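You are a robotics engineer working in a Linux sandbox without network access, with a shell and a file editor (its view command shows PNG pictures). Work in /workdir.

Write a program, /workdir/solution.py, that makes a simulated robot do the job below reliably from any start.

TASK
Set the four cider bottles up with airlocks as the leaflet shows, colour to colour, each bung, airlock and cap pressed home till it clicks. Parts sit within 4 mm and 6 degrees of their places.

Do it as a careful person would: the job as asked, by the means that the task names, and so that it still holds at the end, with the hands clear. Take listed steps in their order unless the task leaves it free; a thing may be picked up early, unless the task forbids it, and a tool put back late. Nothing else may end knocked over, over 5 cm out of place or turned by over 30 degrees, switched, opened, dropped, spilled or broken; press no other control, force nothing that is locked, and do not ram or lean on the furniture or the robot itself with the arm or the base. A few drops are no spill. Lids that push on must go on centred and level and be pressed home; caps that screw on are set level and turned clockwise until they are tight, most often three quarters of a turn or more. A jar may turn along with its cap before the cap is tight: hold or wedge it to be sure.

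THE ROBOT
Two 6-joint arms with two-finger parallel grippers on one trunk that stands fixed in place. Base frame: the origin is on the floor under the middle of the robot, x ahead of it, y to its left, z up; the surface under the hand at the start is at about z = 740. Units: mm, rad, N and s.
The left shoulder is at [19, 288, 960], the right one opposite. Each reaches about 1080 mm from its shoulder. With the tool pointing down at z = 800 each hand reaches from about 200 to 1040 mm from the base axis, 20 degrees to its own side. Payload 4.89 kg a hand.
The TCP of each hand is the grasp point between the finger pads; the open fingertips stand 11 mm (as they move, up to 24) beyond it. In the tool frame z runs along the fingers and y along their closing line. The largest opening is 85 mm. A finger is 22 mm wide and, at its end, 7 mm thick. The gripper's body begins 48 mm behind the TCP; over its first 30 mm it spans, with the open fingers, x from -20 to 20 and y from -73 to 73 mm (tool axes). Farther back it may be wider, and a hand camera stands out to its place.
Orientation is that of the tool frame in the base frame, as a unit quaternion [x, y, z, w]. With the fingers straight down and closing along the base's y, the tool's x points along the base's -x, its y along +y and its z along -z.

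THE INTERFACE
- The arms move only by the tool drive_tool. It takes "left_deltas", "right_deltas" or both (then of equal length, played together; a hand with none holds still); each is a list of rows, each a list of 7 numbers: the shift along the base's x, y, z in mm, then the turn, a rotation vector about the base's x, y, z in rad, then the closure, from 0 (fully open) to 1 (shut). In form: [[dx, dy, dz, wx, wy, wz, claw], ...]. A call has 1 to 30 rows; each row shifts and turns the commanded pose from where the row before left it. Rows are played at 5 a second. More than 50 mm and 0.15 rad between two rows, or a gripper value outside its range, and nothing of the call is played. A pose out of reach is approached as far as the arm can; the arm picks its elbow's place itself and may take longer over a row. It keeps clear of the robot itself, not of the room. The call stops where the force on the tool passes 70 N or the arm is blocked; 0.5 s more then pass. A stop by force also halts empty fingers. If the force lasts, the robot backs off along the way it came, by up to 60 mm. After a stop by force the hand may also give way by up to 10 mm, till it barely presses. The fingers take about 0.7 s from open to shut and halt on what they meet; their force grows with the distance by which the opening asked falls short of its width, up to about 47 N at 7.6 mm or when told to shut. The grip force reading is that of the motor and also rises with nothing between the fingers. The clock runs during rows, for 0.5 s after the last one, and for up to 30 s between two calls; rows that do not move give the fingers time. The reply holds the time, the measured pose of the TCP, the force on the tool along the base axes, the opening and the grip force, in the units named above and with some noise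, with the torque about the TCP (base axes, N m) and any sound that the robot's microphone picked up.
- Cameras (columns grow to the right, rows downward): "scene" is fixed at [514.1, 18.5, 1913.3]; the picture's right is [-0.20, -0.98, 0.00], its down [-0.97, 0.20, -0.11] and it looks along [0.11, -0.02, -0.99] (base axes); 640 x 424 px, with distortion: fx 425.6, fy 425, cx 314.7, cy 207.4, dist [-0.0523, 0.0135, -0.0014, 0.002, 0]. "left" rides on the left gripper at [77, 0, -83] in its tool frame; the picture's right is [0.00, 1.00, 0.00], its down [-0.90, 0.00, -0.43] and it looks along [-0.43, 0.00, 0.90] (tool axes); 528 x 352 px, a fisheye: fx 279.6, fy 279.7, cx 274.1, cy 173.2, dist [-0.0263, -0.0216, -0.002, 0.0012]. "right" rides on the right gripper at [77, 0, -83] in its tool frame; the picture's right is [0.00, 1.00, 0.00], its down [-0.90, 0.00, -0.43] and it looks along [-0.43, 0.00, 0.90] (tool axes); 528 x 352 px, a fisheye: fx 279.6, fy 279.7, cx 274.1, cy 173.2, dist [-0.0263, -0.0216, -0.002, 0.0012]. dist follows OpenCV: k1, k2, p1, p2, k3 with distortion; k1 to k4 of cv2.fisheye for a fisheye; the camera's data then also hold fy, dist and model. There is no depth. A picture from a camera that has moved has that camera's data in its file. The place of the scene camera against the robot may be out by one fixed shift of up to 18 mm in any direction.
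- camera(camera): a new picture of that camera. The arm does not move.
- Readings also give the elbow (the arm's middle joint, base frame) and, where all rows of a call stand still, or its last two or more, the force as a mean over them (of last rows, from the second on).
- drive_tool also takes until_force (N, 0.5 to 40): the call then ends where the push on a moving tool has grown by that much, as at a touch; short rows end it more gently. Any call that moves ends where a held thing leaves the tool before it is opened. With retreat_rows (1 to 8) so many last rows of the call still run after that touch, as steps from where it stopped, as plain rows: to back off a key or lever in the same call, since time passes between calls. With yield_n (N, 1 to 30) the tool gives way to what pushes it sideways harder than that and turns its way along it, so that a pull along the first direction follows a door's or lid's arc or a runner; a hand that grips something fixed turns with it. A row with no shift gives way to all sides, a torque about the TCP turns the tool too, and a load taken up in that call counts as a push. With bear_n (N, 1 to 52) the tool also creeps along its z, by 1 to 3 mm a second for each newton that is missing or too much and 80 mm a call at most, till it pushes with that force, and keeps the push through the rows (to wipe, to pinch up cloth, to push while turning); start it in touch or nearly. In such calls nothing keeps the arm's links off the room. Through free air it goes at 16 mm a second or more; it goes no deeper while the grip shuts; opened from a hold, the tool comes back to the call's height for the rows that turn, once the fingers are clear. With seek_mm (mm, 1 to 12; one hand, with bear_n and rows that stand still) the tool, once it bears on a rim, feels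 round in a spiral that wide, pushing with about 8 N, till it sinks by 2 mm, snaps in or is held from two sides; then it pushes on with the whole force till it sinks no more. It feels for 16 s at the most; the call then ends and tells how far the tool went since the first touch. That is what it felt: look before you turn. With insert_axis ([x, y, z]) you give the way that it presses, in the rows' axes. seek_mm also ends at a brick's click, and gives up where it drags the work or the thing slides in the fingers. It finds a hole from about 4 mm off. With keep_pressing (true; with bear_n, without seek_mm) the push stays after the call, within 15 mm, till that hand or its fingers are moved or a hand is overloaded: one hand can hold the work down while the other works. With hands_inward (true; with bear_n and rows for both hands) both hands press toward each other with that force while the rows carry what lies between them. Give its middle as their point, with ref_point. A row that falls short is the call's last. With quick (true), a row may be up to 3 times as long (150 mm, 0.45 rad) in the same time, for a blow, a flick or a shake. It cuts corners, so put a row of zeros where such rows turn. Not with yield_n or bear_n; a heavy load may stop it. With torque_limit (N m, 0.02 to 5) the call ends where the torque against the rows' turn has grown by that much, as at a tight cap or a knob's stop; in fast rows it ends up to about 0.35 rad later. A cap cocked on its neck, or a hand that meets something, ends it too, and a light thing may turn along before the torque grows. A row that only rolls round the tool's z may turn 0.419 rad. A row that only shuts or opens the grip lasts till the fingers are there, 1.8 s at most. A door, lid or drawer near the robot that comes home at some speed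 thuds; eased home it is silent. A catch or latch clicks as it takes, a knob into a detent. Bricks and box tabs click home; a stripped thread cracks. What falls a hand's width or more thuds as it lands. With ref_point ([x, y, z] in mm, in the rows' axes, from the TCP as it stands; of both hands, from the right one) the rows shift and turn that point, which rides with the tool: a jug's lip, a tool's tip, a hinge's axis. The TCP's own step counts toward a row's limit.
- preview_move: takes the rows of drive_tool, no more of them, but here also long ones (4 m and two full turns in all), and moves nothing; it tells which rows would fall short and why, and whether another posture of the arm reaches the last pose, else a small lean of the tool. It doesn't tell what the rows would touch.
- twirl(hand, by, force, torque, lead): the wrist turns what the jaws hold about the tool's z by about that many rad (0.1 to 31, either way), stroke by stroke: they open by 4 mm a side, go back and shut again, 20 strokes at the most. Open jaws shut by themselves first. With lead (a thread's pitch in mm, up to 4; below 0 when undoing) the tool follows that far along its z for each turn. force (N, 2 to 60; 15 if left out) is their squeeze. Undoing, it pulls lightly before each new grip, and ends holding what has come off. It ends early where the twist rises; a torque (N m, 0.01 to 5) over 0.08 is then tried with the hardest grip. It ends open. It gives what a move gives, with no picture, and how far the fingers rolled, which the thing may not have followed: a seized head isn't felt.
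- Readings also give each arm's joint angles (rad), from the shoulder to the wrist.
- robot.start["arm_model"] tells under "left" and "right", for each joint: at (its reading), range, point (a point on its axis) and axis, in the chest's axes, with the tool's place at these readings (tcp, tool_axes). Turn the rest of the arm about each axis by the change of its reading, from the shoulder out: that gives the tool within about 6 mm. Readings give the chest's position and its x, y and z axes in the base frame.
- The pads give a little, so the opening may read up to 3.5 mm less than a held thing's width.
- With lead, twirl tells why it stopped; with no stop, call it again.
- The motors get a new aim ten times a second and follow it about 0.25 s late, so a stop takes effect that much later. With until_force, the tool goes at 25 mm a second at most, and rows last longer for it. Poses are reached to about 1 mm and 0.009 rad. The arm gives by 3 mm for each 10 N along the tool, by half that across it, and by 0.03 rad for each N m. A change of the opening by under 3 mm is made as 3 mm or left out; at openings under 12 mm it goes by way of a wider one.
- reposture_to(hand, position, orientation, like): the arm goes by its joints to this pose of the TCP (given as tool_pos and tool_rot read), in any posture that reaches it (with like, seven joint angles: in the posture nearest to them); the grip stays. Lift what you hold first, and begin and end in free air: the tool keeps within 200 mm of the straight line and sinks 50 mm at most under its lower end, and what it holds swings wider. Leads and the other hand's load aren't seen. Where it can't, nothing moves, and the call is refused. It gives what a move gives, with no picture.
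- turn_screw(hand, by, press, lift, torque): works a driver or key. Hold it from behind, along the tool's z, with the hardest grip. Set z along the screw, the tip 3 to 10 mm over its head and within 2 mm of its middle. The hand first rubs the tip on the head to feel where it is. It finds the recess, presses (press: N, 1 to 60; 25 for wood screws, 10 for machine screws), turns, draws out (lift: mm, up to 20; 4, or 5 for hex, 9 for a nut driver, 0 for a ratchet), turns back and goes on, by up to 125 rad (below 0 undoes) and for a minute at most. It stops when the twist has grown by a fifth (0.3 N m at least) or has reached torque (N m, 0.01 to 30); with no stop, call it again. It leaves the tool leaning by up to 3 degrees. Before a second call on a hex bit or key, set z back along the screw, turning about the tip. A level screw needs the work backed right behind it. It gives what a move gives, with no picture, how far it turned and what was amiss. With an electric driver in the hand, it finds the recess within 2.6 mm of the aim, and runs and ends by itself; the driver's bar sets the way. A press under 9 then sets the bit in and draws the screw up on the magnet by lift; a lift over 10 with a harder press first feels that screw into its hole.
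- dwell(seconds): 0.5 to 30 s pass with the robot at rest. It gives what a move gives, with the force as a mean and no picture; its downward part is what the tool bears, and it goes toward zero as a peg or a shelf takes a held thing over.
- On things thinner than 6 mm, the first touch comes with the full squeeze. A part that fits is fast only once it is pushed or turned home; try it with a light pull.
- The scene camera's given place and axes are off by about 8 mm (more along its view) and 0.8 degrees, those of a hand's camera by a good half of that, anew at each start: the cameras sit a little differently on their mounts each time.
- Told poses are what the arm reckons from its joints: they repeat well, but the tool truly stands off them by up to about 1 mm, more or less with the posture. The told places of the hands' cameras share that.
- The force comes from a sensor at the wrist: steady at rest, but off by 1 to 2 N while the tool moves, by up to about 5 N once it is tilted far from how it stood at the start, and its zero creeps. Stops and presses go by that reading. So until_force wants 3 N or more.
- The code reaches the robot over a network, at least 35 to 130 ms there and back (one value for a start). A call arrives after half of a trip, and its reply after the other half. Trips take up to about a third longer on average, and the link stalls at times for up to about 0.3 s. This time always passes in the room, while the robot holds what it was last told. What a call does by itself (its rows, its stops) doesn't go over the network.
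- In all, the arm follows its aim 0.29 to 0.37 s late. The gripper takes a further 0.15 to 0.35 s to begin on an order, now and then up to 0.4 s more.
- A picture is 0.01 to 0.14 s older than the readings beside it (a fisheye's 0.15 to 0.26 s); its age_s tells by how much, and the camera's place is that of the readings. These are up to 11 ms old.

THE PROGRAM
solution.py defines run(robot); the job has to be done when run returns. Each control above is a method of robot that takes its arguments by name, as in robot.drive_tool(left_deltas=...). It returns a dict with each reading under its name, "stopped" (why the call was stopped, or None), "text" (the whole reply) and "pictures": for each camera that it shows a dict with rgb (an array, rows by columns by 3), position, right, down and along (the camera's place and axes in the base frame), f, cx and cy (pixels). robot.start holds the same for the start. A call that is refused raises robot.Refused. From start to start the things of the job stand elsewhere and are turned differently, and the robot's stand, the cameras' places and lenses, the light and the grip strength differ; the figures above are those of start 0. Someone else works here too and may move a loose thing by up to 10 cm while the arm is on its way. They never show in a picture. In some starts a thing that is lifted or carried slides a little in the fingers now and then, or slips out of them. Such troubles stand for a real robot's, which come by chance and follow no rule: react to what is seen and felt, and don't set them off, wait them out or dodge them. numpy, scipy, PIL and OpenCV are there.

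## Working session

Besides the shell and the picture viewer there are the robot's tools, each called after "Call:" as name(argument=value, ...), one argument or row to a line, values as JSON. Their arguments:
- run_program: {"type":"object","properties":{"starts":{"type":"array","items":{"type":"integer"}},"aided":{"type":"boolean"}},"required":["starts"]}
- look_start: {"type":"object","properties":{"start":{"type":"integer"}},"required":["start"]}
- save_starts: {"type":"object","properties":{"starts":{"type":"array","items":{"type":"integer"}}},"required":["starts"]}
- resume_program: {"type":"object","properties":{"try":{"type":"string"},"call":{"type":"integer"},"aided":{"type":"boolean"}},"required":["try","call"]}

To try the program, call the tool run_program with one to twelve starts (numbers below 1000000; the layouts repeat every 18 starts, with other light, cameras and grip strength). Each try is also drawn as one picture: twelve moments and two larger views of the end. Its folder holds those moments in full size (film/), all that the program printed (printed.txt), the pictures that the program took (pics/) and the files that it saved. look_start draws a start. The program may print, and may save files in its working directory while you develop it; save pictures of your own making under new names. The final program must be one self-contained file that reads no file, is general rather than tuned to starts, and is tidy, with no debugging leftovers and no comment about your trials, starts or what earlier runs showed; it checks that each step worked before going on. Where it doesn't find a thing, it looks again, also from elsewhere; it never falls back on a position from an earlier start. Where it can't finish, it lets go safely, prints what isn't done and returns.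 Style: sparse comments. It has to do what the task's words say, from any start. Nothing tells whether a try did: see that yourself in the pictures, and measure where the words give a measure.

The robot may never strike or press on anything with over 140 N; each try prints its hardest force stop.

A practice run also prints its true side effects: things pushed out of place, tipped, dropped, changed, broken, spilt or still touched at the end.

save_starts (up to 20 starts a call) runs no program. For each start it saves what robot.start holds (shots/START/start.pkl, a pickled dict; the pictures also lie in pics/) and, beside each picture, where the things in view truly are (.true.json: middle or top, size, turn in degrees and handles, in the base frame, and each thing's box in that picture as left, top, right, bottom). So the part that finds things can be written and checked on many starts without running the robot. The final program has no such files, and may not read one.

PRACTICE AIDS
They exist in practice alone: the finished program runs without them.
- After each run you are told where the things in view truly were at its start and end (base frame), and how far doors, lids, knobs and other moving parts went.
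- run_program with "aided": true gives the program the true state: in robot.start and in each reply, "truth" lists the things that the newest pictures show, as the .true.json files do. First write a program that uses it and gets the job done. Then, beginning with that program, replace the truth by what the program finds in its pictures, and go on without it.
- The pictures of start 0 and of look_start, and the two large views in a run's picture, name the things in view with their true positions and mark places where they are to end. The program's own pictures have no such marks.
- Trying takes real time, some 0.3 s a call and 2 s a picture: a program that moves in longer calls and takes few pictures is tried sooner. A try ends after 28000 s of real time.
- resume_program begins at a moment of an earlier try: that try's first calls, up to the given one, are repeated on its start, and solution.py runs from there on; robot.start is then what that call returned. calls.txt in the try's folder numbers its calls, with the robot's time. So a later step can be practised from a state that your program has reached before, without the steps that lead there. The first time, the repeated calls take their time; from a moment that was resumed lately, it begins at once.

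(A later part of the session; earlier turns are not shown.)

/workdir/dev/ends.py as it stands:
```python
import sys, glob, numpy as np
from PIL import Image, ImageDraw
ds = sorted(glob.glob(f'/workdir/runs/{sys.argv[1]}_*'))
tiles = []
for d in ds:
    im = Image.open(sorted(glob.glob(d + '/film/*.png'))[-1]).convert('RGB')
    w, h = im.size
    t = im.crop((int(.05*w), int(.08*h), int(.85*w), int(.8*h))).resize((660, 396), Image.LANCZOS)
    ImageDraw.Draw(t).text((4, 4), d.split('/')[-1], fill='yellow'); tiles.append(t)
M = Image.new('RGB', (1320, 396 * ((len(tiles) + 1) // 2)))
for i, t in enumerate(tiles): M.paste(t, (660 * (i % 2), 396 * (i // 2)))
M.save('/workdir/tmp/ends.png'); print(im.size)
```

View /workdir/tmp/ends.png

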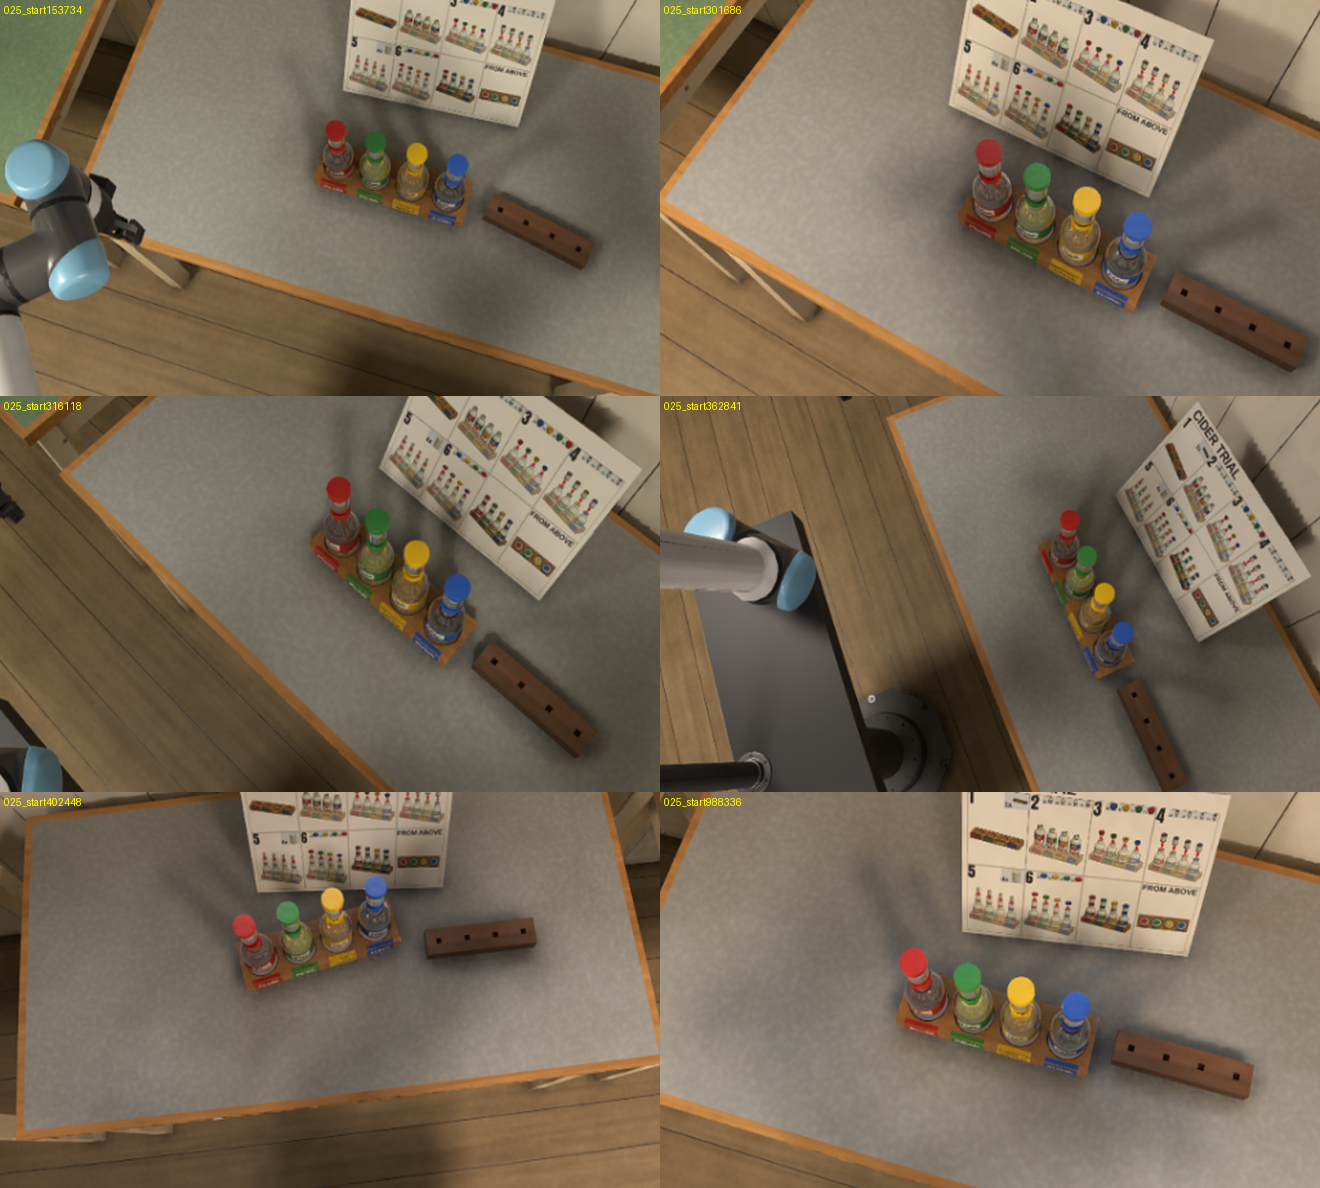

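Call:
run_program(
  starts=[579796,676133,739155,298537,388117,322763],
)

```text
start 579796: the program ran to its end; ended at 1286 s after 791 calls; force stops 0; side effects: none; picture: runs/026_start579796/film.png
truly, at the start (base frame, mm): bottle stand middle [731.0, 98.0, 758.0], turned -90.0 degrees; red label bottle middle [854.0, 528.0, 805.0], turned 122.0 degrees; white float middle [540.0, 26.0, 758.0], turned 88.0 degrees; green label bottle middle [683.0, 472.0, 805.0], turned -31.0 degrees; white float middle [822.0, 197.0, 758.0], turned -174.0 degrees; yellow label bottle middle [987.0, 401.0, 805.0], turned 45.0 degrees; white float middle [623.0, 39.0, 758.0], turned 5.0 degrees; blue label bottle middle [570.0, 232.0, 805.0], turned -40.0 degrees; white float middle [832.0, 17.0, 758.0], turned -106.0 degrees; red bung middle [552.0, 362.0, 753.0], turned 68.0 degrees; red airlock middle [538.0, -269.0, 757.0], turned -166.0 degrees; red dust cap middle [866.0, 77.0, 746.0], turned -58.0 degrees; green bung middle [592.0, 116.0, 753.0], turned 70.0 degrees; green airlock middle [605.0, -159.0, 757.0], turned -92.0 degrees; green dust cap middle [883.0, -270.0, 746.0], turned -95.0 degrees; yellow bung middle [714.0, 350.0, 753.0], turned -71.0 degrees
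truly, at the end (base frame, mm): bottle stand middle [731.0, 98.0, 758.0], turned -90.0 degrees; red label bottle middle [731.0, 224.0, 817.0], turned -90.0 degrees; white float middle [732.0, -27.0, 930.0], turned 80.0 degrees; green label bottle middle [731.0, 141.0, 817.0], turned -90.0 degrees; white float middle [731.0, 225.0, 930.0], turned -21.0 degrees; yellow label bottle middle [731.0, 56.0, 817.0], turned -90.0 degrees; white float middle [731.0, 141.0, 930.0], turned 15.0 degrees; blue label bottle middle [732.0, -28.0, 817.0], turned -91.0 degrees; white float middle [732.0, 55.0, 930.0], turned 23.0 degrees; red bung middle [731.0, 224.0, 881.0], turned 59.0 degrees; red airlock middle [731.0, 224.0, 911.0], turned -140.0 degrees; red dust cap middle [731.0, 224.0, 948.0], turned -119.0 degrees; green bung middle [731.0, 141.0, 881.0], turned 80.0 degrees; green airlock middle [731.0, 141.0, 911.0], turned -150.0 degrees; green dust cap middle [731.0, 141.0, 948.0], turned -65.0 degrees; yellow bung middle [731.0, 56.0, 881.0], turned -56.0 degrees
the blue bottle is no longer there; looking again
All four bottles are set up.

start 676133: the program ran to its end; ended at 1105 s after 703 calls; force stops 0; side effects: none; picture: runs/026_start676133/film.png
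truly, at the start (base frame, mm): bottle stand middle [705.0, 50.0, 758.0], turned -90.0 degrees; red label bottle middle [612.0, 459.0, 805.0], turned 134.0 degrees; white float middle [578.0, 151.0, 758.0], turned 89.0 degrees; green label bottle middle [496.0, 467.0, 805.0], turned 148.0 degrees; white float middle [479.0, -217.0, 758.0], turned 162.0 degrees; yellow label bottle middle [742.0, 337.0, 805.0], turned 154.0 degrees; white float middle [820.0, 82.0, 758.0], turned 22.0 degrees; blue label bottle middle [733.0, 492.0, 805.0], turned 118.0 degrees; white float middle [847.0, -114.0, 758.0], turned -111.0 degrees; red bung middle [547.0, 93.0, 753.0], turned -109.0 degrees; red airlock middle [628.0, -404.0, 757.0], turned -83.0 degrees; red dust cap middle [825.0, 4.0, 746.0], turned -123.0 degrees; green bung middle [561.0, 374.0, 753.0], turned 74.0 degrees; green airlock middle [808.0, -317.0, 757.0], turned -149.0 degrees; green dust cap middle [836.0, -205.0, 746.0], turned -16.0 degrees; yellow bung middle [636.0, 287.0, 753.0], turned -37.0 degrees
truly, at the end (base frame, mm): bottle stand middle [705.0, 50.0, 758.0], turned -90.0 degrees; red label bottle middle [706.0, 175.0, 817.0], turned -90.0 degrees; white float middle [706.0, 175.0, 930.0], turned 92.0 degrees; green label bottle middle [705.0, 91.0, 817.0], turned -90.0 degrees; white float middle [705.0, -75.0, 930.0], turned 170.0 degrees; yellow label bottle middle [706.0, 8.0, 817.0], turned -89.0 degrees; white float middle [706.0, 91.0, 930.0], turned 73.0 degrees; blue label bottle middle [705.0, -75.0, 817.0], turned -90.0 degrees; white float middle [706.0, 9.0, 930.0], turned -126.0 degrees; red bung middle [706.0, 175.0, 881.0], turned -140.0 degrees; red airlock middle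 [706.0, 175.0, 911.0], turned -150.0 degrees; red dust cap middle [706.0, 175.0, 948.0], turned 177.0 degrees; green bung middle [705.0, 91.0, 881.0], turned 46.0 degrees; green airlock middle [705.0, 91.0, 911.0], turned -139.0 degrees; green dust cap middle [705.0, 91.0, 948.0], turned 4.0 degrees; yellow bung middle [706.0, 8.0, 881.0], turned -49.0 degrees
the yellow bottle is no longer there; looking again
All four bottles are set up.

start 739155: the program ran to its end; ended at 1157 s after 703 calls; force stops 0; side effects: none; picture: runs/026_start739155/film.png
truly, at the start (base frame, mm): bottle stand middle [705.0, 0.0, 758.0], turned -90.0 degrees; red label bottle middle [904.0, 345.0, 805.0], turned -137.0 degrees; white float middle [493.0, 217.0, 758.0], turned 28.0 degrees; green label bottle middle [624.0, 453.0, 805.0], turned 180.0 degrees; white float middle [462.0, 103.0, 758.0], turned 98.0 degrees; yellow label bottle middle [814.0, 101.0, 805.0], turned 104.0 degrees; white float middle [616.0, -33.0, 758.0], turned -171.0 degrees; blue label bottle middle [554.0, 58.0, 805.0], turned 134.0 degrees; white float middle [611.0, -73.0, 758.0], turned -173.0 degrees; red bung middle [514.0, 268.0, 753.0], turned -86.0 degrees; red airlock middle [564.0, -256.0, 757.0], turned 43.0 degrees; red dust cap middle [594.0, -171.0, 746.0], turned -33.0 degrees; green bung middle [550.0, 200.0, 753.0], turned 127.0 degrees; green airlock middle [655.0, -482.0, 779.0], turned -4.0 degrees; green dust cap middle [469.0, -183.0, 746.0], turned -132.0 degrees; yellow bung middle [550.0, 373.0, 753.0], turned -151.0 degrees
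truly, at the end (base frame, mm): bottle stand middle [705.0, 0.0, 758.0], turned -90.0 degrees; red label bottle middle [706.0, 125.0, 817.0], turned -90.0 degrees; white float middle [706.0, -126.0, 930.0], turned -13.0 degrees; green label bottle middle [706.0, 41.0, 817.0], turned -90.0 degrees; white float middle [706.0, -43.0, 930.0], turned 80.0 degrees; yellow label bottle middle [706.0, -43.0, 817.0], turned -90.0 degrees; white float middle [707.0, 126.0, 930.0], turned 171.0 degrees; blue label bottle middle [706.0, -126.0, 817.0], turned -90.0 degrees; white float middle [707.0, 40.0, 930.0], turned 176.0 degrees; red bung middle [706.0, 125.0, 881.0], turned -120.0 degrees; red airlock middle [706.0, 125.0, 911.0], turned -149.0 degrees; red dust cap middle [706.0, 125.0, 948.0], turned -24.0 degrees; green bung middle [706.0, 41.0, 881.0], turned 124.0 degrees; green airlock middle [706.0, 41.0, 911.0], turned 37.0 degrees; green dust cap middle [706.0, 41.0, 948.0], turned -102.0 degrees; yellow bung middle [706.0, -43.0, 881.0], turned 169.0 degrees
All four bottles are set up.

start 298537: the program ran to its end; ended at 1246 s after 760 calls; force stops 0; side effects: none; picture: runs/026_start298537/film.png
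truly, at the start (base frame, mm): bottle stand middle [856.0, 118.0, 758.0], turned -88.0 degrees; red label bottle middle [873.0, 479.0, 805.0], turned 178.0 degrees; white float middle [645.0, 258.0, 758.0], turned 104.0 degrees; green label bottle middle [900.0, 626.0, 805.0], turned -166.0 degrees; white float middle [771.0, 25.0, 758.0], turned -96.0 degrees; yellow label bottle middle [931.0, 360.0, 805.0], turned 66.0 degrees; white float middle [762.0, 83.0, 758.0], turned 80.0 degrees; blue label bottle middle [773.0, 373.0, 805.0], turned -46.0 degrees; white float middle [937.0, 138.0, 758.0], turned -95.0 degrees; red bung middle [661.0, 481.0, 753.0], turned -110.0 degrees; red airlock middle [745.0, -176.0, 757.0], turned 159.0 degrees; red dust cap middle [603.0, -84.0, 746.0], turned -30.0 degrees; green bung middle [767.0, 462.0, 753.0], turned -116.0 degrees; green airlock middle [938.0, -127.0, 757.0], turned -73.0 degrees; green dust cap middle [665.0, -338.0, 746.0], turned 179.0 degrees; yellow bung middle [732.0, 563.0, 753.0], turned -46.0 degrees
truly, at the end (base frame, mm): bottle stand middle [857.0, 118.0, 758.0], turned -88.0 degrees; red label bottle middle [854.0, 243.0, 817.0], turned -88.0 degrees; white float middle [860.0, -8.0, 930.0], turned 83.0 degrees; green label bottle middle [855.0, 159.0, 817.0], turned -88.0 degrees; white float middle [857.0, 160.0, 930.0], turned -107.0 degrees; yellow label bottle middle [859.0, 76.0, 817.0], turned -89.0 degrees; white float middle [854.0, 244.0, 930.0], turned 102.0 degrees; blue label bottle middle [860.0, -8.0, 817.0], turned -89.0 degrees; white float middle [859.0, 76.0, 930.0], turned -116.0 degrees; red bung middle [854.0, 243.0, 881.0], turned -131.0 degrees; red airlock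 middle [854.0, 243.0, 911.0], turned -141.0 degrees; red dust cap middle [854.0, 243.0, 948.0], turned 1.0 degrees; green bung middle [855.0, 159.0, 881.0], turned -137.0 degrees; green airlock middle [855.0, 159.0, 911.0], turned -158.0 degrees; green dust cap middle [855.0, 159.0, 948.0], turned -140.0 degrees; yellow bung middle [859.0, 76.0, 881.0], turned -79.0 degrees
the green bottle is not in the hand; looking again
All four bottles are set up.

start 388117: the program ran to its end; ended at 1569 s after 917 calls; force stops 0; side effects: none; picture: runs/026_start388117/film.png
truly, at the start (base frame, mm): bottle stand middle [861.0, -52.0, 758.0], turned 109.0 degrees; red label bottle middle [828.0, 392.0, 805.0], turned -60.0 degrees; white float middle [691.0, -159.0, 758.0], turned 34.0 degrees; green label bottle middle [1095.0, 234.0, 805.0], turned 29.0 degrees; white float middle [627.0, 111.0, 758.0], turned -162.0 degrees; yellow label bottle middle [945.0, 259.0, 805.0], turned -101.0 degrees; white float middle [644.0, -402.0, 758.0], turned -69.0 degrees; blue label bottle middle [818.0, 281.0, 805.0], turned -115.0 degrees; white float middle [641.0, 186.0, 758.0], turned -158.0 degrees; red bung middle [729.0, 416.0, 753.0], turned 111.0 degrees; red airlock middle [648.0, -526.0, 757.0], turned -19.0 degrees; red dust cap middle [650.0, 24.0, 746.0], turned 64.0 degrees; green bung middle [659.0, 408.0, 753.0], turned -156.0 degrees; green airlock middle [731.0, -321.0, 757.0], turned -100.0 degrees; green dust cap middle [722.0, -430.0, 746.0], turned 155.0 degrees; yellow bung middle [735.0, 224.0, 753.0], turned -94.0 degrees
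truly, at the end (base frame, mm): bottle stand middle [862.0, -52.0, 758.0], turned 109.0 degrees; red label bottle middle [904.0, -171.0, 817.0], turned 109.0 degrees; white float middle [905.0, -171.0, 930.0], turned 94.0 degrees; green label bottle middle [876.0, -92.0, 817.0], turned 109.0 degrees; yellow label bottle middle [849.0, -13.0, 817.0], turned 109.0 degrees; white float middle [820.0, 69.0, 930.0], turned -29.0 degrees; blue label bottle middle [820.0, 67.0, 817.0], turned 108.0 degrees; white float middle [850.0, -11.0, 930.0], turned -175.0 degrees; red bung middle [904.0, -171.0, 881.0], turned 77.0 degrees; red airlock middle [904.0, -171.0, 911.0], turned -99.0 degrees; red dust cap middle [904.0, -171.0, 948.0], turned 43.0 degrees; green bung middle [876.0, -92.0, 881.0], turned 163.0 degrees; green airlock middle [876.0, -92.0, 911.0], turned 171.0 degrees; green dust cap middle [876.0, -92.0, 948.0], turned 175.0 degrees; yellow bung middle [849.0, -13.0, 881.0], turned -102.0 degrees; yellow airlock middle [849.0, -13.0, 911.0], turned 152.0 degrees
the red bottle is not in the hand; looking again
the blue bottle is not in the hand; looking again
the white float is not in the hand; looking again
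All four bottles are set up.

start 322763: the program ran to its end; ended at 1125 s after 718 calls; force stops 0; side effects: none; picture: runs/026_start322763/film.png
truly, at the start (base frame, mm): bottle stand middle [853.0, -43.0, 758.0], turned -89.0 degrees; red label bottle middle [868.0, 211.0, 805.0], turned -80.0 degrees; white float middle [677.0, -132.0, 758.0], turned 129.0 degrees; green label bottle middle [722.0, 470.0, 805.0], turned -53.0 degrees; white float middle [737.0, 11.0, 758.0], turned 0.0 degrees; yellow label bottle middle [957.0, 19.0, 805.0], turned 8.0 degrees; white float middle [642.0, 146.0, 758.0], turned 89.0 degrees; blue label bottle middle [881.0, 335.0, 805.0], turned -26.0 degrees; white float middle [745.0, -119.0, 758.0], turned 27.0 degrees; red bung middle [698.0, 161.0, 753.0], turned 59.0 degrees; red airlock middle [1001.0, -302.0, 757.0], turned -142.0 degrees; red dust cap middle [630.0, -249.0, 746.0], turned 123.0 degrees; green bung middle [619.0, -25.0, 753.0], turned 65.0 degrees; green airlock middle [791.0, -335.0, 757.0], turned 123.0 degrees; green dust cap middle [671.0, -442.0, 746.0], turned 174.0 degrees; yellow bung middle [709.0, 239.0, 753.0], turned 13.0 degrees
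truly, at the end (base frame, mm): bottle stand middle [853.0, -43.0, 758.0], turned -89.0 degrees; red label bottle middle [850.0, 83.0, 817.0], turned -89.0 degrees; white float middle [855.0, -84.0, 930.0], turned 130.0 degrees; green label bottle middle [853.0, 0.0, 817.0], turned -89.0 degrees; white float middle [852.0, 83.0, 930.0], turned 9.0 degrees; yellow label bottle middle [854.0, -84.0, 817.0], turned -90.0 degrees; white float middle [856.0, -167.0, 930.0], turned 70.0 degrees; blue label bottle middle [856.0, -168.0, 817.0], turned -89.0 degrees; white float middle [854.0, 0.0, 930.0], turned 36.0 degrees; red bung middle [850.0, 83.0, 881.0], turned 50.0 degrees; red airlock middle [850.0, 83.0, 911.0], turned 179.0 degrees; red dust cap middle [850.0, 83.0, 948.0], turned 153.0 degrees; green bung middle [853.0, 0.0, 881.0], turned 61.0 degrees; green airlock middle [853.0, 0.0, 911.0], turned 143.0 degrees; green dust cap middle [853.0, 0.0, 948.0], turned -96.0 degrees; yellow bung middle [854.0, -84.0, 881.0], turned -19.0 degrees
the green bottle is no longer there; looking again
All four bottles are set up.
```

```bash
cd /workdir; python dev/ends.py 026; ls runs/026_start388117/pics/*.png | wc -l; ls runs/026_start388117/pics/*.png | tail -62 | xargs -n1 basename | tr '\n' ' '; cat dev/pp.py
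```

```text
(640, 400)
170
579_right.png 586_right.png 592_right.png 605_right.png 614_right.png 622_right.png 625_right.png 631_right.png 633_right.png 646_right.png 654_right.png 663_right.png 666_right.png 674_right.png 688_left.png 692_left.png 698_left.png 700_left.png 712_left.png 720_left.png 729_right.png 732_right.png 740_right.png 742_right.png 751_right.png 757_right.png 771_right.png 775_right.png 779_right.png 783_right.png 792_left.png 801_left.png 803_left.png 810_left.png 819_right.png 827_right.png 829_right.png 835_right.png 841_right.png 849_right.png 851_right.png 857_right.png 862_right.png 870_right.png 872_right.png 878_right.png 885_right.png 888_right.png 895_right.png 897_right.png 910_right.png 913_right.png 919_right.png 921_right.png 934_right.png 937_right.png 943_right.png 945_right.png 958_right.png 961_right.png 967_right.png 969_right.png import sys,glob,cv2,numpy as np
run,sc=sys.argv[1],float(sys.argv[2]); ims=[]
for n in sys.argv[3:]:
    f=glob.glob(f'/workdir/runs/{run}/pics/{int(n):03d}_*.png')[0]
    im=cv2.resize(cv2.imread(f),None,fx=sc,fy=sc,interpolation=cv2.INTER_AREA if sc<1 else cv2.INTER_CUBIC); cv2.putText(im,n,(5,15),0,0.5,(0,255,255),1); ims.append(im)
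c=2 if sc>=1 else 3
while len(ims)%c: ims.append(0*ims[0])
cv2.imwrite('/workdir/tmp/a.png',np.vstack([np.hstack(ims[i:i+c]) for i in range(0,len(ims),c)]))
```

View /workdir/tmp/ends.png

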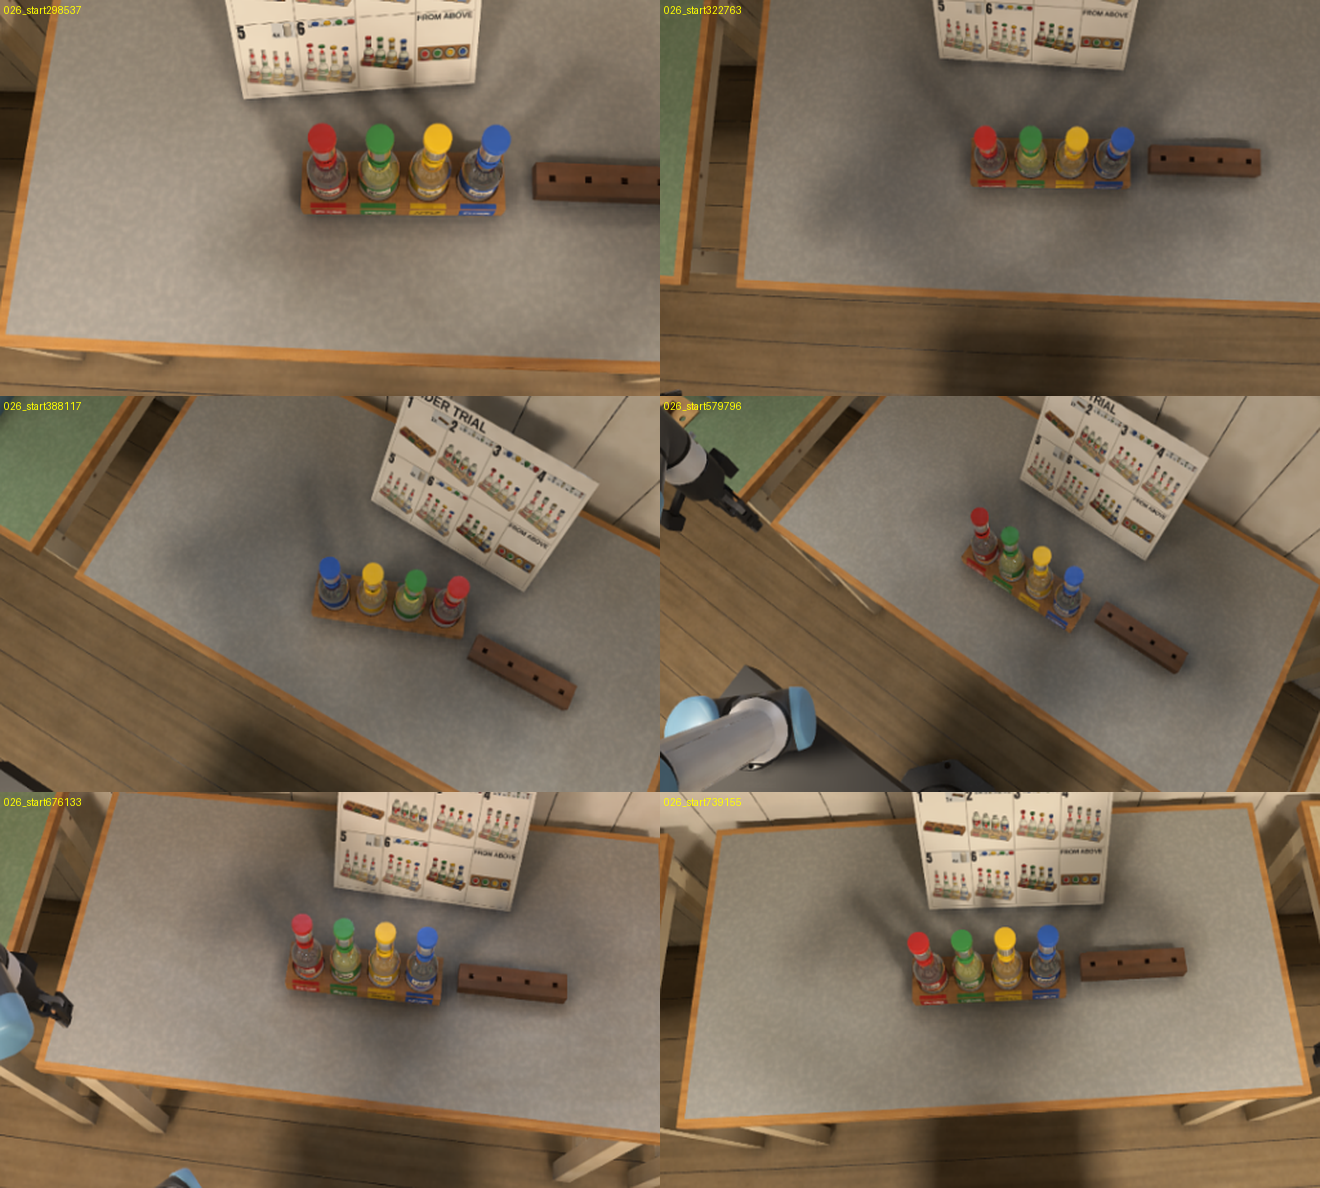

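```bash
cd /workdir; python dev/pp.py 026_start388117 1.2 878 895 919 967
```

```text
(no output)
```

View /workdir/tmp/a.png

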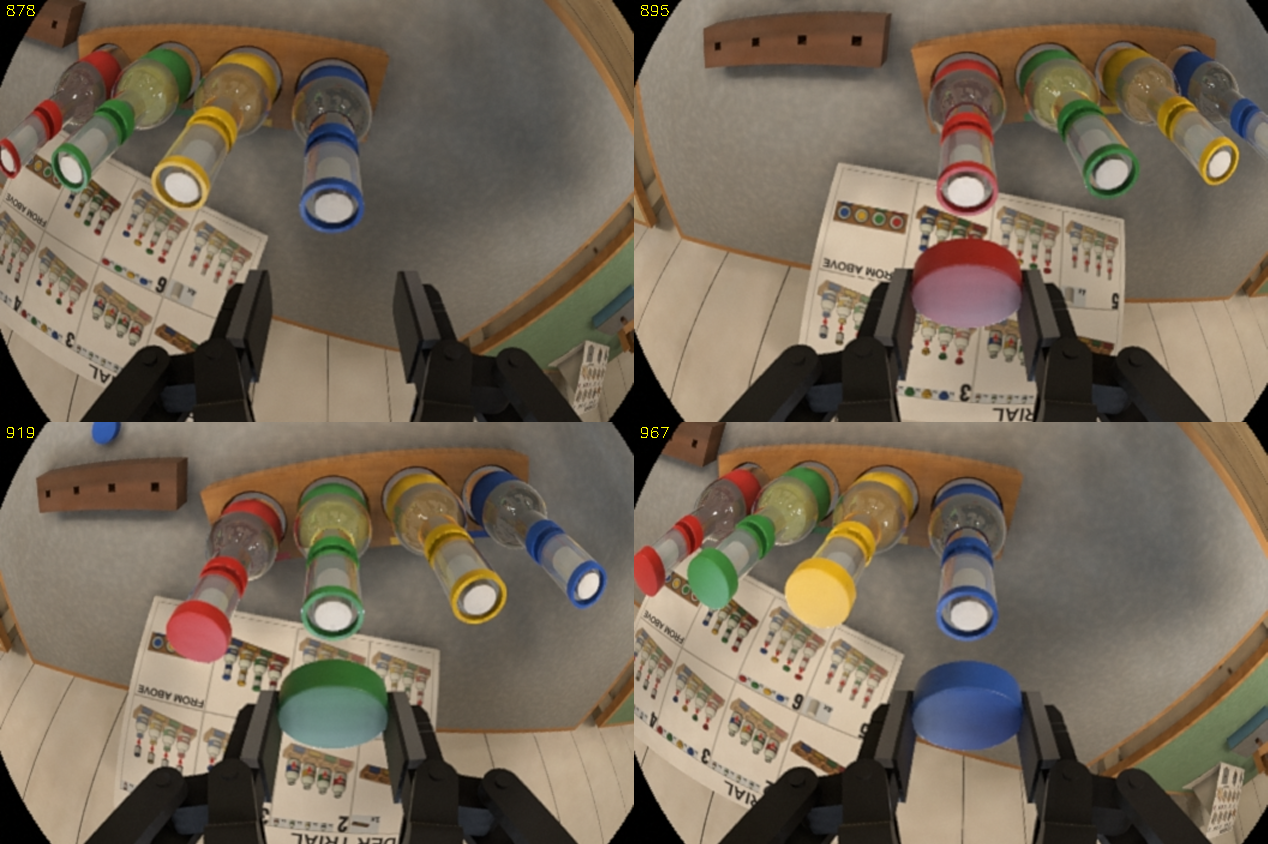

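Call:
run_program(
  starts=[189606,673753,474444,373689,317816,225731],
)

```text
start 189606: the program ran to its end; ended at 1226 s after 757 calls; force stops 0; side effects: none; picture: runs/027_start189606/film.png
truly, at the start (base frame, mm): bottle stand middle [805.0, 100.0, 758.0], turned -90.0 degrees; red label bottle middle [563.0, 504.0, 805.0], turned 126.0 degrees; white float middle [611.0, 192.0, 758.0], turned 48.0 degrees; green label bottle middle [754.0, 467.0, 805.0], turned -107.0 degrees; white float middle [925.0, 126.0, 758.0], turned 99.0 degrees; yellow label bottle middle [885.0, 400.0, 805.0], turned -87.0 degrees; white float middle [690.0, 246.0, 758.0], turned 66.0 degrees; blue label bottle middle [762.0, 340.0, 805.0], turned -166.0 degrees; white float middle [657.0, -56.0, 758.0], turned -53.0 degrees; red bung middle [836.0, 491.0, 753.0], turned 12.0 degrees; red airlock middle [580.0, -118.0, 757.0], turned -103.0 degrees; red dust cap middle [891.0, 8.0, 746.0], turned -98.0 degrees; green bung middle [641.0, 45.0, 753.0], turned -6.0 degrees; green airlock middle [911.0, -234.0, 757.0], turned -111.0 degrees; green dust cap middle [721.0, -359.0, 746.0], turned -50.0 degrees; yellow bung middle [650.0, 433.0, 753.0], turned -83.0 degrees
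truly, at the end (base frame, mm): bottle stand middle [806.0, 100.0, 758.0], turned -90.0 degrees; red label bottle middle [807.0, 226.0, 817.0], turned -90.0 degrees; white float middle [807.0, -25.0, 930.0], turned 29.0 degrees; green label bottle middle [805.0, 142.0, 817.0], turned -90.0 degrees; white float middle [806.0, 142.0, 930.0], turned 178.0 degrees; yellow label bottle middle [807.0, 58.0, 817.0], turned -90.0 degrees; white float middle [808.0, 227.0, 930.0], turned 64.0 degrees; blue label bottle middle [806.0, -26.0, 817.0], turned -90.0 degrees; white float middle [807.0, 58.0, 930.0], turned -43.0 degrees; red bung middle [807.0, 226.0, 881.0], turned -2.0 degrees; red airlock middle [807.0, 226.0, 911.0], turned -150.0 degrees; red dust cap middle [807.0, 226.0, 948.0], turned -99.0 degrees; green bung middle [805.0, 142.0, 881.0], turned 3.0 degrees; green airlock middle [805.0, 142.0, 911.0], turned -159.0 degrees; green dust cap middle [805.0, 142.0, 948.0], turned 0.0 degrees; yellow bung middle [807.0, 58.0, 881.0], turned -114.0 degrees
the yellow bottle is no longer there; looking again
All four bottles are set up.

start 673753: the program ran to its end; ended at 1225 s after 742 calls; force stops 0; side effects: none; picture: runs/027_start673753/film.png
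truly, at the start (base frame, mm): bottle stand middle [757.0, 100.0, 758.0], turned -92.0 degrees; red label bottle middle [796.0, 509.0, 805.0], turned -128.0 degrees; white float middle [574.0, 353.0, 758.0], turned 173.0 degrees; green label bottle middle [553.0, 128.0, 805.0], turned 146.0 degrees; white float middle [873.0, 226.0, 758.0], turned 12.0 degrees; yellow label bottle middle [845.0, 389.0, 805.0], turned -104.0 degrees; white float middle [606.0, 17.0, 758.0], turned 110.0 degrees; blue label bottle middle [553.0, 615.0, 805.0], turned 72.0 degrees; white float middle [523.0, -90.0, 758.0], turned 99.0 degrees; red bung middle [576.0, 483.0, 753.0], turned -129.0 degrees; red airlock middle [641.0, -185.0, 757.0], turned 161.0 degrees; red dust cap middle [872.0, -250.0, 746.0], turned 25.0 degrees; green bung middle [594.0, 244.0, 753.0], turned -170.0 degrees; green airlock middle [848.0, -160.0, 757.0], turned -71.0 degrees; green dust cap middle [899.0, -384.0, 746.0], turned 45.0 degrees; yellow bung middle [688.0, 466.0, 753.0], turned 160.0 degrees
truly, at the end (base frame, mm): bottle stand middle [758.0, 100.0, 758.0], turned -92.0 degrees; red label bottle middle [761.0, 226.0, 817.0], turned -91.0 degrees; white float middle [755.0, -26.0, 930.0], turned 144.0 degrees; green label bottle middle [760.0, 142.0, 817.0], turned -92.0 degrees; white float middle [760.0, 226.0, 930.0], turned 61.0 degrees; yellow label bottle middle [757.0, 58.0, 817.0], turned -90.0 degrees; white float middle [759.0, 141.0, 930.0], turned 132.0 degrees; blue label bottle middle [754.0, -26.0, 817.0], turned -92.0 degrees; white float middle [757.0, 57.0, 930.0], turned 122.0 degrees; red bung middle [761.0, 226.0, 881.0], turned -146.0 degrees; red airlock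 middle [761.0, 226.0, 911.0], turned -150.0 degrees; red dust cap middle [761.0, 226.0, 948.0], turned -35.0 degrees; green bung middle [760.0, 142.0, 881.0], turned 178.0 degrees; green airlock middle [760.0, 142.0, 911.0], turned -170.0 degrees; green dust cap middle [760.0, 142.0, 948.0], turned 85.0 degrees; yellow bung middle [757.0, 58.0, 881.0], turned 123.0 degrees
the blue bung is no longer there; looking again
All four bottles are set up.

start 474444: the program ran to its end; ended at 1197 s after 764 calls; force stops 0; side effects: none; picture: runs/027_start474444/film.png
truly, at the start (base frame, mm): bottle stand middle [805.0, 0.0, 758.0], turned -90.0 degrees; red label bottle middle [692.0, 251.0, 805.0], turned 142.0 degrees; white float middle [601.0, -17.0, 758.0], turned -101.0 degrees; green label bottle middle [707.0, 529.0, 805.0], turned -41.0 degrees; white float middle [567.0, 308.0, 758.0], turned 171.0 degrees; yellow label bottle middle [902.0, 245.0, 805.0], turned 31.0 degrees; white float middle [923.0, -78.0, 758.0], turned 22.0 degrees; blue label bottle middle [658.0, 51.0, 805.0], turned -92.0 degrees; white float middle [762.0, -342.0, 758.0], turned -23.0 degrees; red bung middle [757.0, 350.0, 753.0], turned -112.0 degrees; red airlock middle [706.0, -230.0, 757.0], turned 72.0 degrees; red dust cap middle [709.0, -31.0, 746.0], turned 98.0 degrees; green bung middle [669.0, 395.0, 753.0], turned 150.0 degrees; green airlock middle [612.0, -150.0, 757.0], turned 88.0 degrees; green dust cap middle [596.0, -388.0, 746.0], turned -29.0 degrees; yellow bung middle [709.0, 150.0, 753.0], turned 16.0 degrees
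truly, at the end (base frame, mm): bottle stand middle [806.0, 0.0, 758.0], turned -90.0 degrees; red label bottle middle [806.0, 126.0, 817.0], turned -90.0 degrees; white float middle [805.0, 42.0, 930.0], turned -94.0 degrees; green label bottle middle [806.0, 42.0, 817.0], turned -89.0 degrees; white float middle [806.0, -127.0, 930.0], turned 129.0 degrees; yellow label bottle middle [806.0, -43.0, 817.0], turned -89.0 degrees; white float middle [806.0, 127.0, 930.0], turned -26.0 degrees; blue label bottle middle [806.0, -127.0, 817.0], turned -89.0 degrees; white float middle [806.0, -42.0, 930.0], turned -4.0 degrees; red bung middle [806.0, 126.0, 881.0], turned -131.0 degrees; red airlock middle [806.0, 126.0, 911.0], turned -150.0 degrees; red dust cap middle [806.0, 126.0, 948.0], turned 88.0 degrees; green bung middle [806.0, 42.0, 881.0], turned 124.0 degrees; green airlock middle [806.0, 42.0, 911.0], turned -160.0 degrees; green dust cap middle [806.0, 42.0, 948.0], turned 1.0 degrees; yellow bung middle [806.0, -43.0, 881.0], turned 37.0 degrees
the green bottle is no longer there; looking again
All four bottles are set up.

start 373689: the program ran to its end; ended at 1259 s after 785 calls; force stops 0; side effects: none; picture: runs/027_start373689/film.png
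truly, at the start (base frame, mm): bottle stand middle [787.0, 97.0, 758.0], turned -85.0 degrees; red label bottle middle [918.0, 471.0, 805.0], turned -89.0 degrees; white float middle [686.0, -11.0, 758.0], turned -166.0 degrees; green label bottle middle [610.0, 504.0, 805.0], turned 75.0 degrees; white float middle [741.0, 342.0, 758.0], turned -60.0 degrees; yellow label bottle middle [926.0, 372.0, 805.0], turned 175.0 degrees; white float middle [892.0, 49.0, 758.0], turned 152.0 degrees; blue label bottle middle [909.0, 265.0, 805.0], turned 79.0 degrees; white float middle [681.0, 138.0, 758.0], turned 32.0 degrees; red bung middle [632.0, 277.0, 753.0], turned 29.0 degrees; red airlock middle [676.0, -156.0, 757.0], turned 18.0 degrees; red dust cap middle [585.0, -272.0, 746.0], turned 177.0 degrees; green bung middle [673.0, 51.0, 753.0], turned -151.0 degrees; green airlock middle [593.0, -148.0, 757.0], turned -80.0 degrees; green dust cap middle [1009.0, -246.0, 746.0], turned -40.0 degrees; yellow bung middle [648.0, 343.0, 753.0], turned 97.0 degrees
truly, at the end (base frame, mm): bottle stand middle [787.0, 97.0, 758.0], turned -85.0 degrees; red label bottle middle [777.0, 222.0, 817.0], turned -85.0 degrees; white float middle [798.0, -29.0, 930.0], turned -167.0 degrees; green label bottle middle [784.0, 139.0, 817.0], turned -85.0 degrees; white float middle [777.0, 222.0, 930.0], turned -33.0 degrees; yellow label bottle middle [792.0, 54.0, 817.0], turned -86.0 degrees; white float middle [792.0, 55.0, 930.0], turned -125.0 degrees; blue label bottle middle [798.0, -29.0, 817.0], turned -86.0 degrees; white float middle [785.0, 139.0, 930.0], turned 30.0 degrees; red bung middle [777.0, 222.0, 881.0], turned -21.0 degrees; red airlock middle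 [777.0, 222.0, 911.0], turned 170.0 degrees; red dust cap middle [777.0, 222.0, 948.0], turned -153.0 degrees; green bung middle [784.0, 139.0, 881.0], turned -119.0 degrees; green airlock middle [784.0, 139.0, 911.0], turned -150.0 degrees; green dust cap middle [784.0, 139.0, 948.0], turned -20.0 degrees; yellow bung middle [792.0, 54.0, 881.0], turned 67.0 degrees
All four bottles are set up.

start 317816: the program ran to its end; ended at 1160 s after 748 calls; force stops 0; side effects: none; picture: runs/027_start317816/film.png
truly, at the start (base frame, mm): bottle stand middle [805.0, 0.0, 758.0], turned -90.0 degrees; red label bottle middle [663.0, 183.0, 805.0], turned 159.0 degrees; white float middle [642.0, -132.0, 758.0], turned -23.0 degrees; green label bottle middle [649.0, 491.0, 805.0], turned -90.0 degrees; white float middle [935.0, -7.0, 758.0], turned -104.0 degrees; yellow label bottle middle [806.0, 246.0, 805.0], turned 140.0 degrees; white float middle [580.0, -262.0, 758.0], turned 112.0 degrees; blue label bottle middle [646.0, 373.0, 805.0], turned -129.0 degrees; white float middle [667.0, 58.0, 758.0], turned 10.0 degrees; red bung middle [605.0, 33.0, 753.0], turned 131.0 degrees; red airlock middle [727.0, -444.0, 757.0], turned 124.0 degrees; red dust cap middle [965.0, -108.0, 746.0], turned -169.0 degrees; green bung middle [924.0, 123.0, 753.0], turned 5.0 degrees; green airlock middle [669.0, -337.0, 757.0], turned 73.0 degrees; green dust cap middle [639.0, -248.0, 746.0], turned -110.0 degrees; yellow bung middle [947.0, 330.0, 753.0], turned -102.0 degrees
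truly, at the end (base frame, mm): bottle stand middle [806.0, 0.0, 758.0], turned -90.0 degrees; red label bottle middle [806.0, 125.0, 817.0], turned -90.0 degrees; white float middle [807.0, -41.0, 930.0], turned -14.0 degrees; green label bottle middle [807.0, 42.0, 817.0], turned -91.0 degrees; white float middle [806.0, 41.0, 930.0], turned -161.0 degrees; yellow label bottle middle [806.0, -42.0, 817.0], turned -89.0 degrees; white float middle [807.0, -125.0, 930.0], turned 121.0 degrees; blue label bottle middle [806.0, -126.0, 817.0], turned -90.0 degrees; white float middle [806.0, 125.0, 930.0], turned -1.0 degrees; red bung middle [806.0, 125.0, 881.0], turned 138.0 degrees; red airlock middle [806.0, 125.0, 911.0], turned -150.0 degrees; red dust cap middle [806.0, 125.0, 948.0], turned 160.0 degrees; green bung middle [807.0, 42.0, 881.0], turned 36.0 degrees; green airlock middle [807.0, 42.0, 911.0], turned -160.0 degrees; green dust cap middle [807.0, 42.0, 948.0], turned -90.0 degrees; yellow bung middle [806.0, -42.0, 881.0], turned -129.0 degrees
the red bottle is not in the hand; looking again
the grip missed the white float; looking again
All four bottles are set up.

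start 225731: the program ran to its end; ended at 1308 s after 788 calls; force stops 0; side effects: none; picture: runs/027_start225731/film.png
truly, at the start (base frame, mm): bottle stand middle [749.0, -19.0, 758.0], turned -94.0 degrees; red label bottle middle [931.0, 452.0, 805.0], turned 58.0 degrees; white float middle [605.0, -148.0, 758.0], turned 69.0 degrees; green label bottle middle [676.0, 314.0, 805.0], turned 3.0 degrees; white float middle [564.0, -64.0, 758.0], turned -62.0 degrees; yellow label bottle middle [890.0, 290.0, 805.0], turned 6.0 degrees; white float middle [505.0, 26.0, 758.0], turned 74.0 degrees; blue label bottle middle [651.0, 211.0, 805.0], turned 178.0 degrees; white float middle [504.0, -254.0, 758.0], turned -33.0 degrees; red bung middle [588.0, 287.0, 753.0], turned 88.0 degrees; red airlock middle [564.0, -404.0, 757.0], turned 99.0 degrees; red dust cap middle [684.0, -239.0, 746.0], turned 144.0 degrees; green bung middle [561.0, 151.0, 753.0], turned -1.0 degrees; green airlock middle [650.0, -337.0, 757.0], turned -5.0 degrees; green dust cap middle [894.0, -92.0, 746.0], turned -171.0 degrees; yellow bung middle [551.0, 388.0, 753.0], turned 5.0 degrees
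truly, at the end (base frame, mm): bottle stand middle [750.0, -19.0, 758.0], turned -94.0 degrees; red label bottle middle [759.0, 107.0, 817.0], turned -94.0 degrees; white float middle [754.0, 23.0, 930.0], turned 88.0 degrees; green label bottle middle [753.0, 23.0, 817.0], turned -94.0 degrees; white float middle [759.0, 106.0, 930.0], turned -44.0 degrees; yellow label bottle middle [747.0, -61.0, 817.0], turned -95.0 degrees; white float middle [748.0, -60.0, 930.0], turned 63.0 degrees; blue label bottle middle [741.0, -145.0, 817.0], turned -94.0 degrees; white float middle [742.0, -145.0, 930.0], turned -32.0 degrees; red bung middle [759.0, 107.0, 881.0], turned 71.0 degrees; red airlock middle [759.0, 107.0, 911.0], turned -150.0 degrees; red dust cap middle [759.0, 107.0, 948.0], turned 133.0 degrees; green bung middle [753.0, 23.0, 881.0], turned -25.0 degrees; green airlock middle [753.0, 23.0, 911.0], turned -176.0 degrees; green dust cap middle [753.0, 23.0, 948.0], turned 98.0 degrees; yellow bung middle [747.0, -61.0, 881.0], turned -30.0 degrees
the green bung is not in the hand; looking again
All four bottles are set up.
```

```bash
cd /workdir; python dev/ends.py 027; cmp solution.py runs/027_start225731/solution.py && cmp solution.py runs/025_start316118/solution.py && echo same; cat runs/02[567]_*/printed.txt | sort | uniq -c
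```

```text
(640, 400)
same
     18 All four bottles are set up.
      1 the blue bottle is no longer there; looking again
      1 the blue bottle is not in the hand; looking again
      1 the blue bung is no longer there; looking again
      2 the green bottle is no longer there; looking again
      1 the green bottle is not in the hand; looking again
      1 the green bung is not in the hand; looking again
      1 the green cap is not in the hand; looking again
      1 the grip missed the white float; looking again
      2 the red bottle is not in the hand; looking again
      1 the white float is no longer there; looking again
      1 the white float is not in the hand; looking again
      3 the yellow bottle is no longer there; looking again
```

View /workdir/tmp/ends.png

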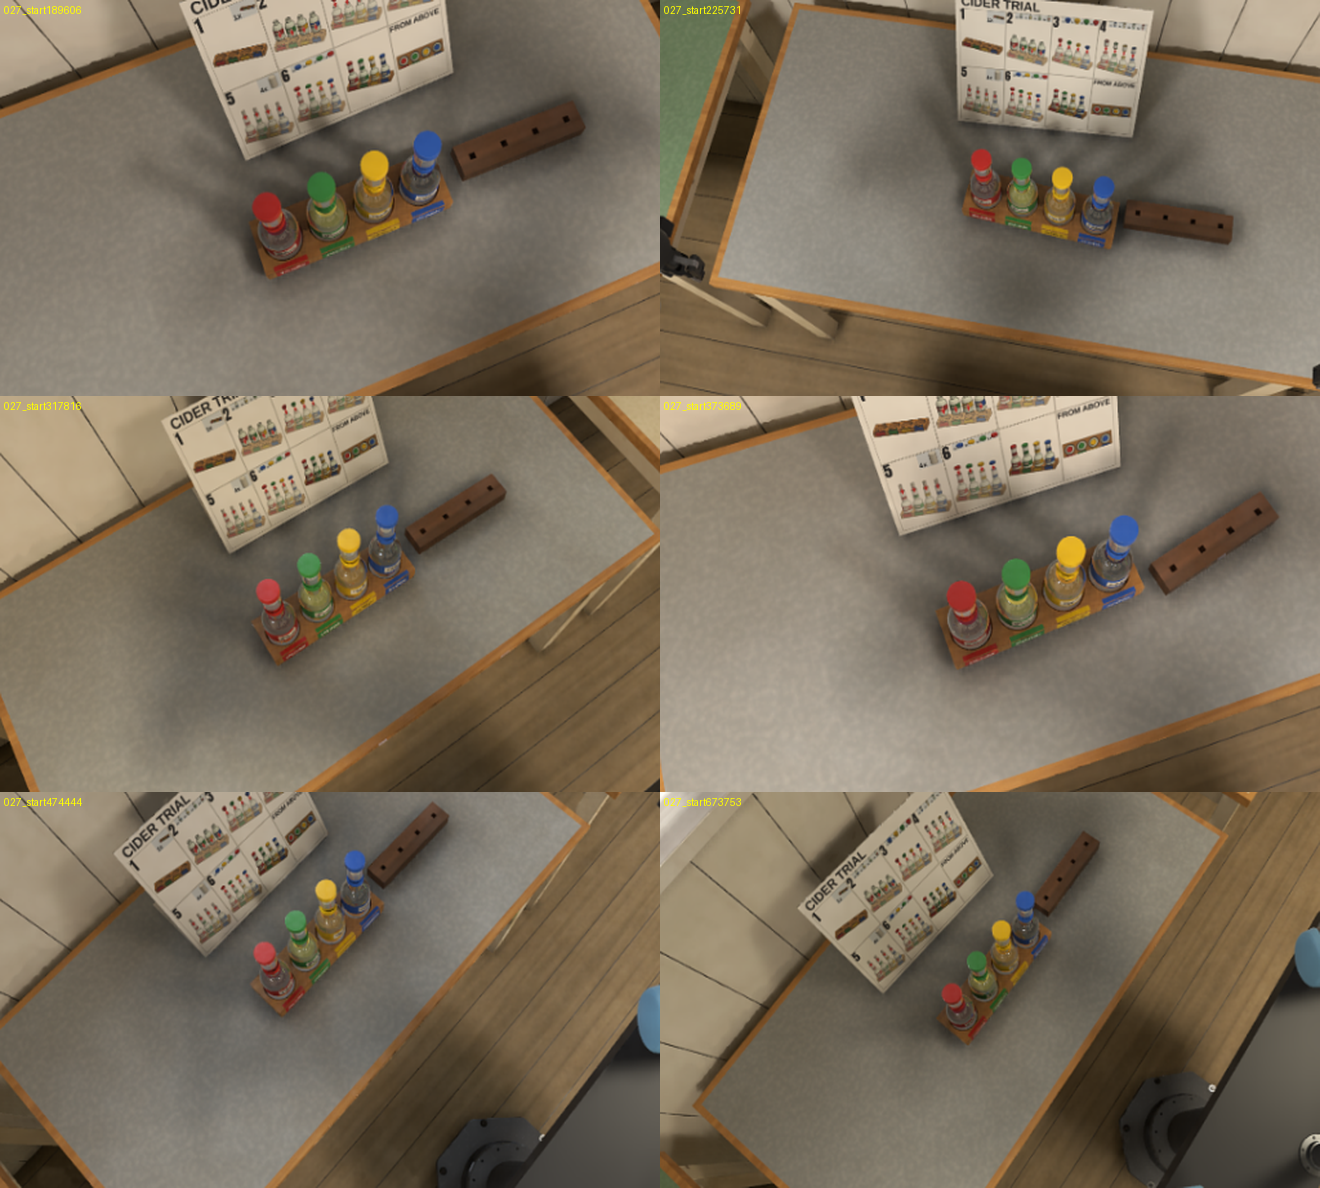

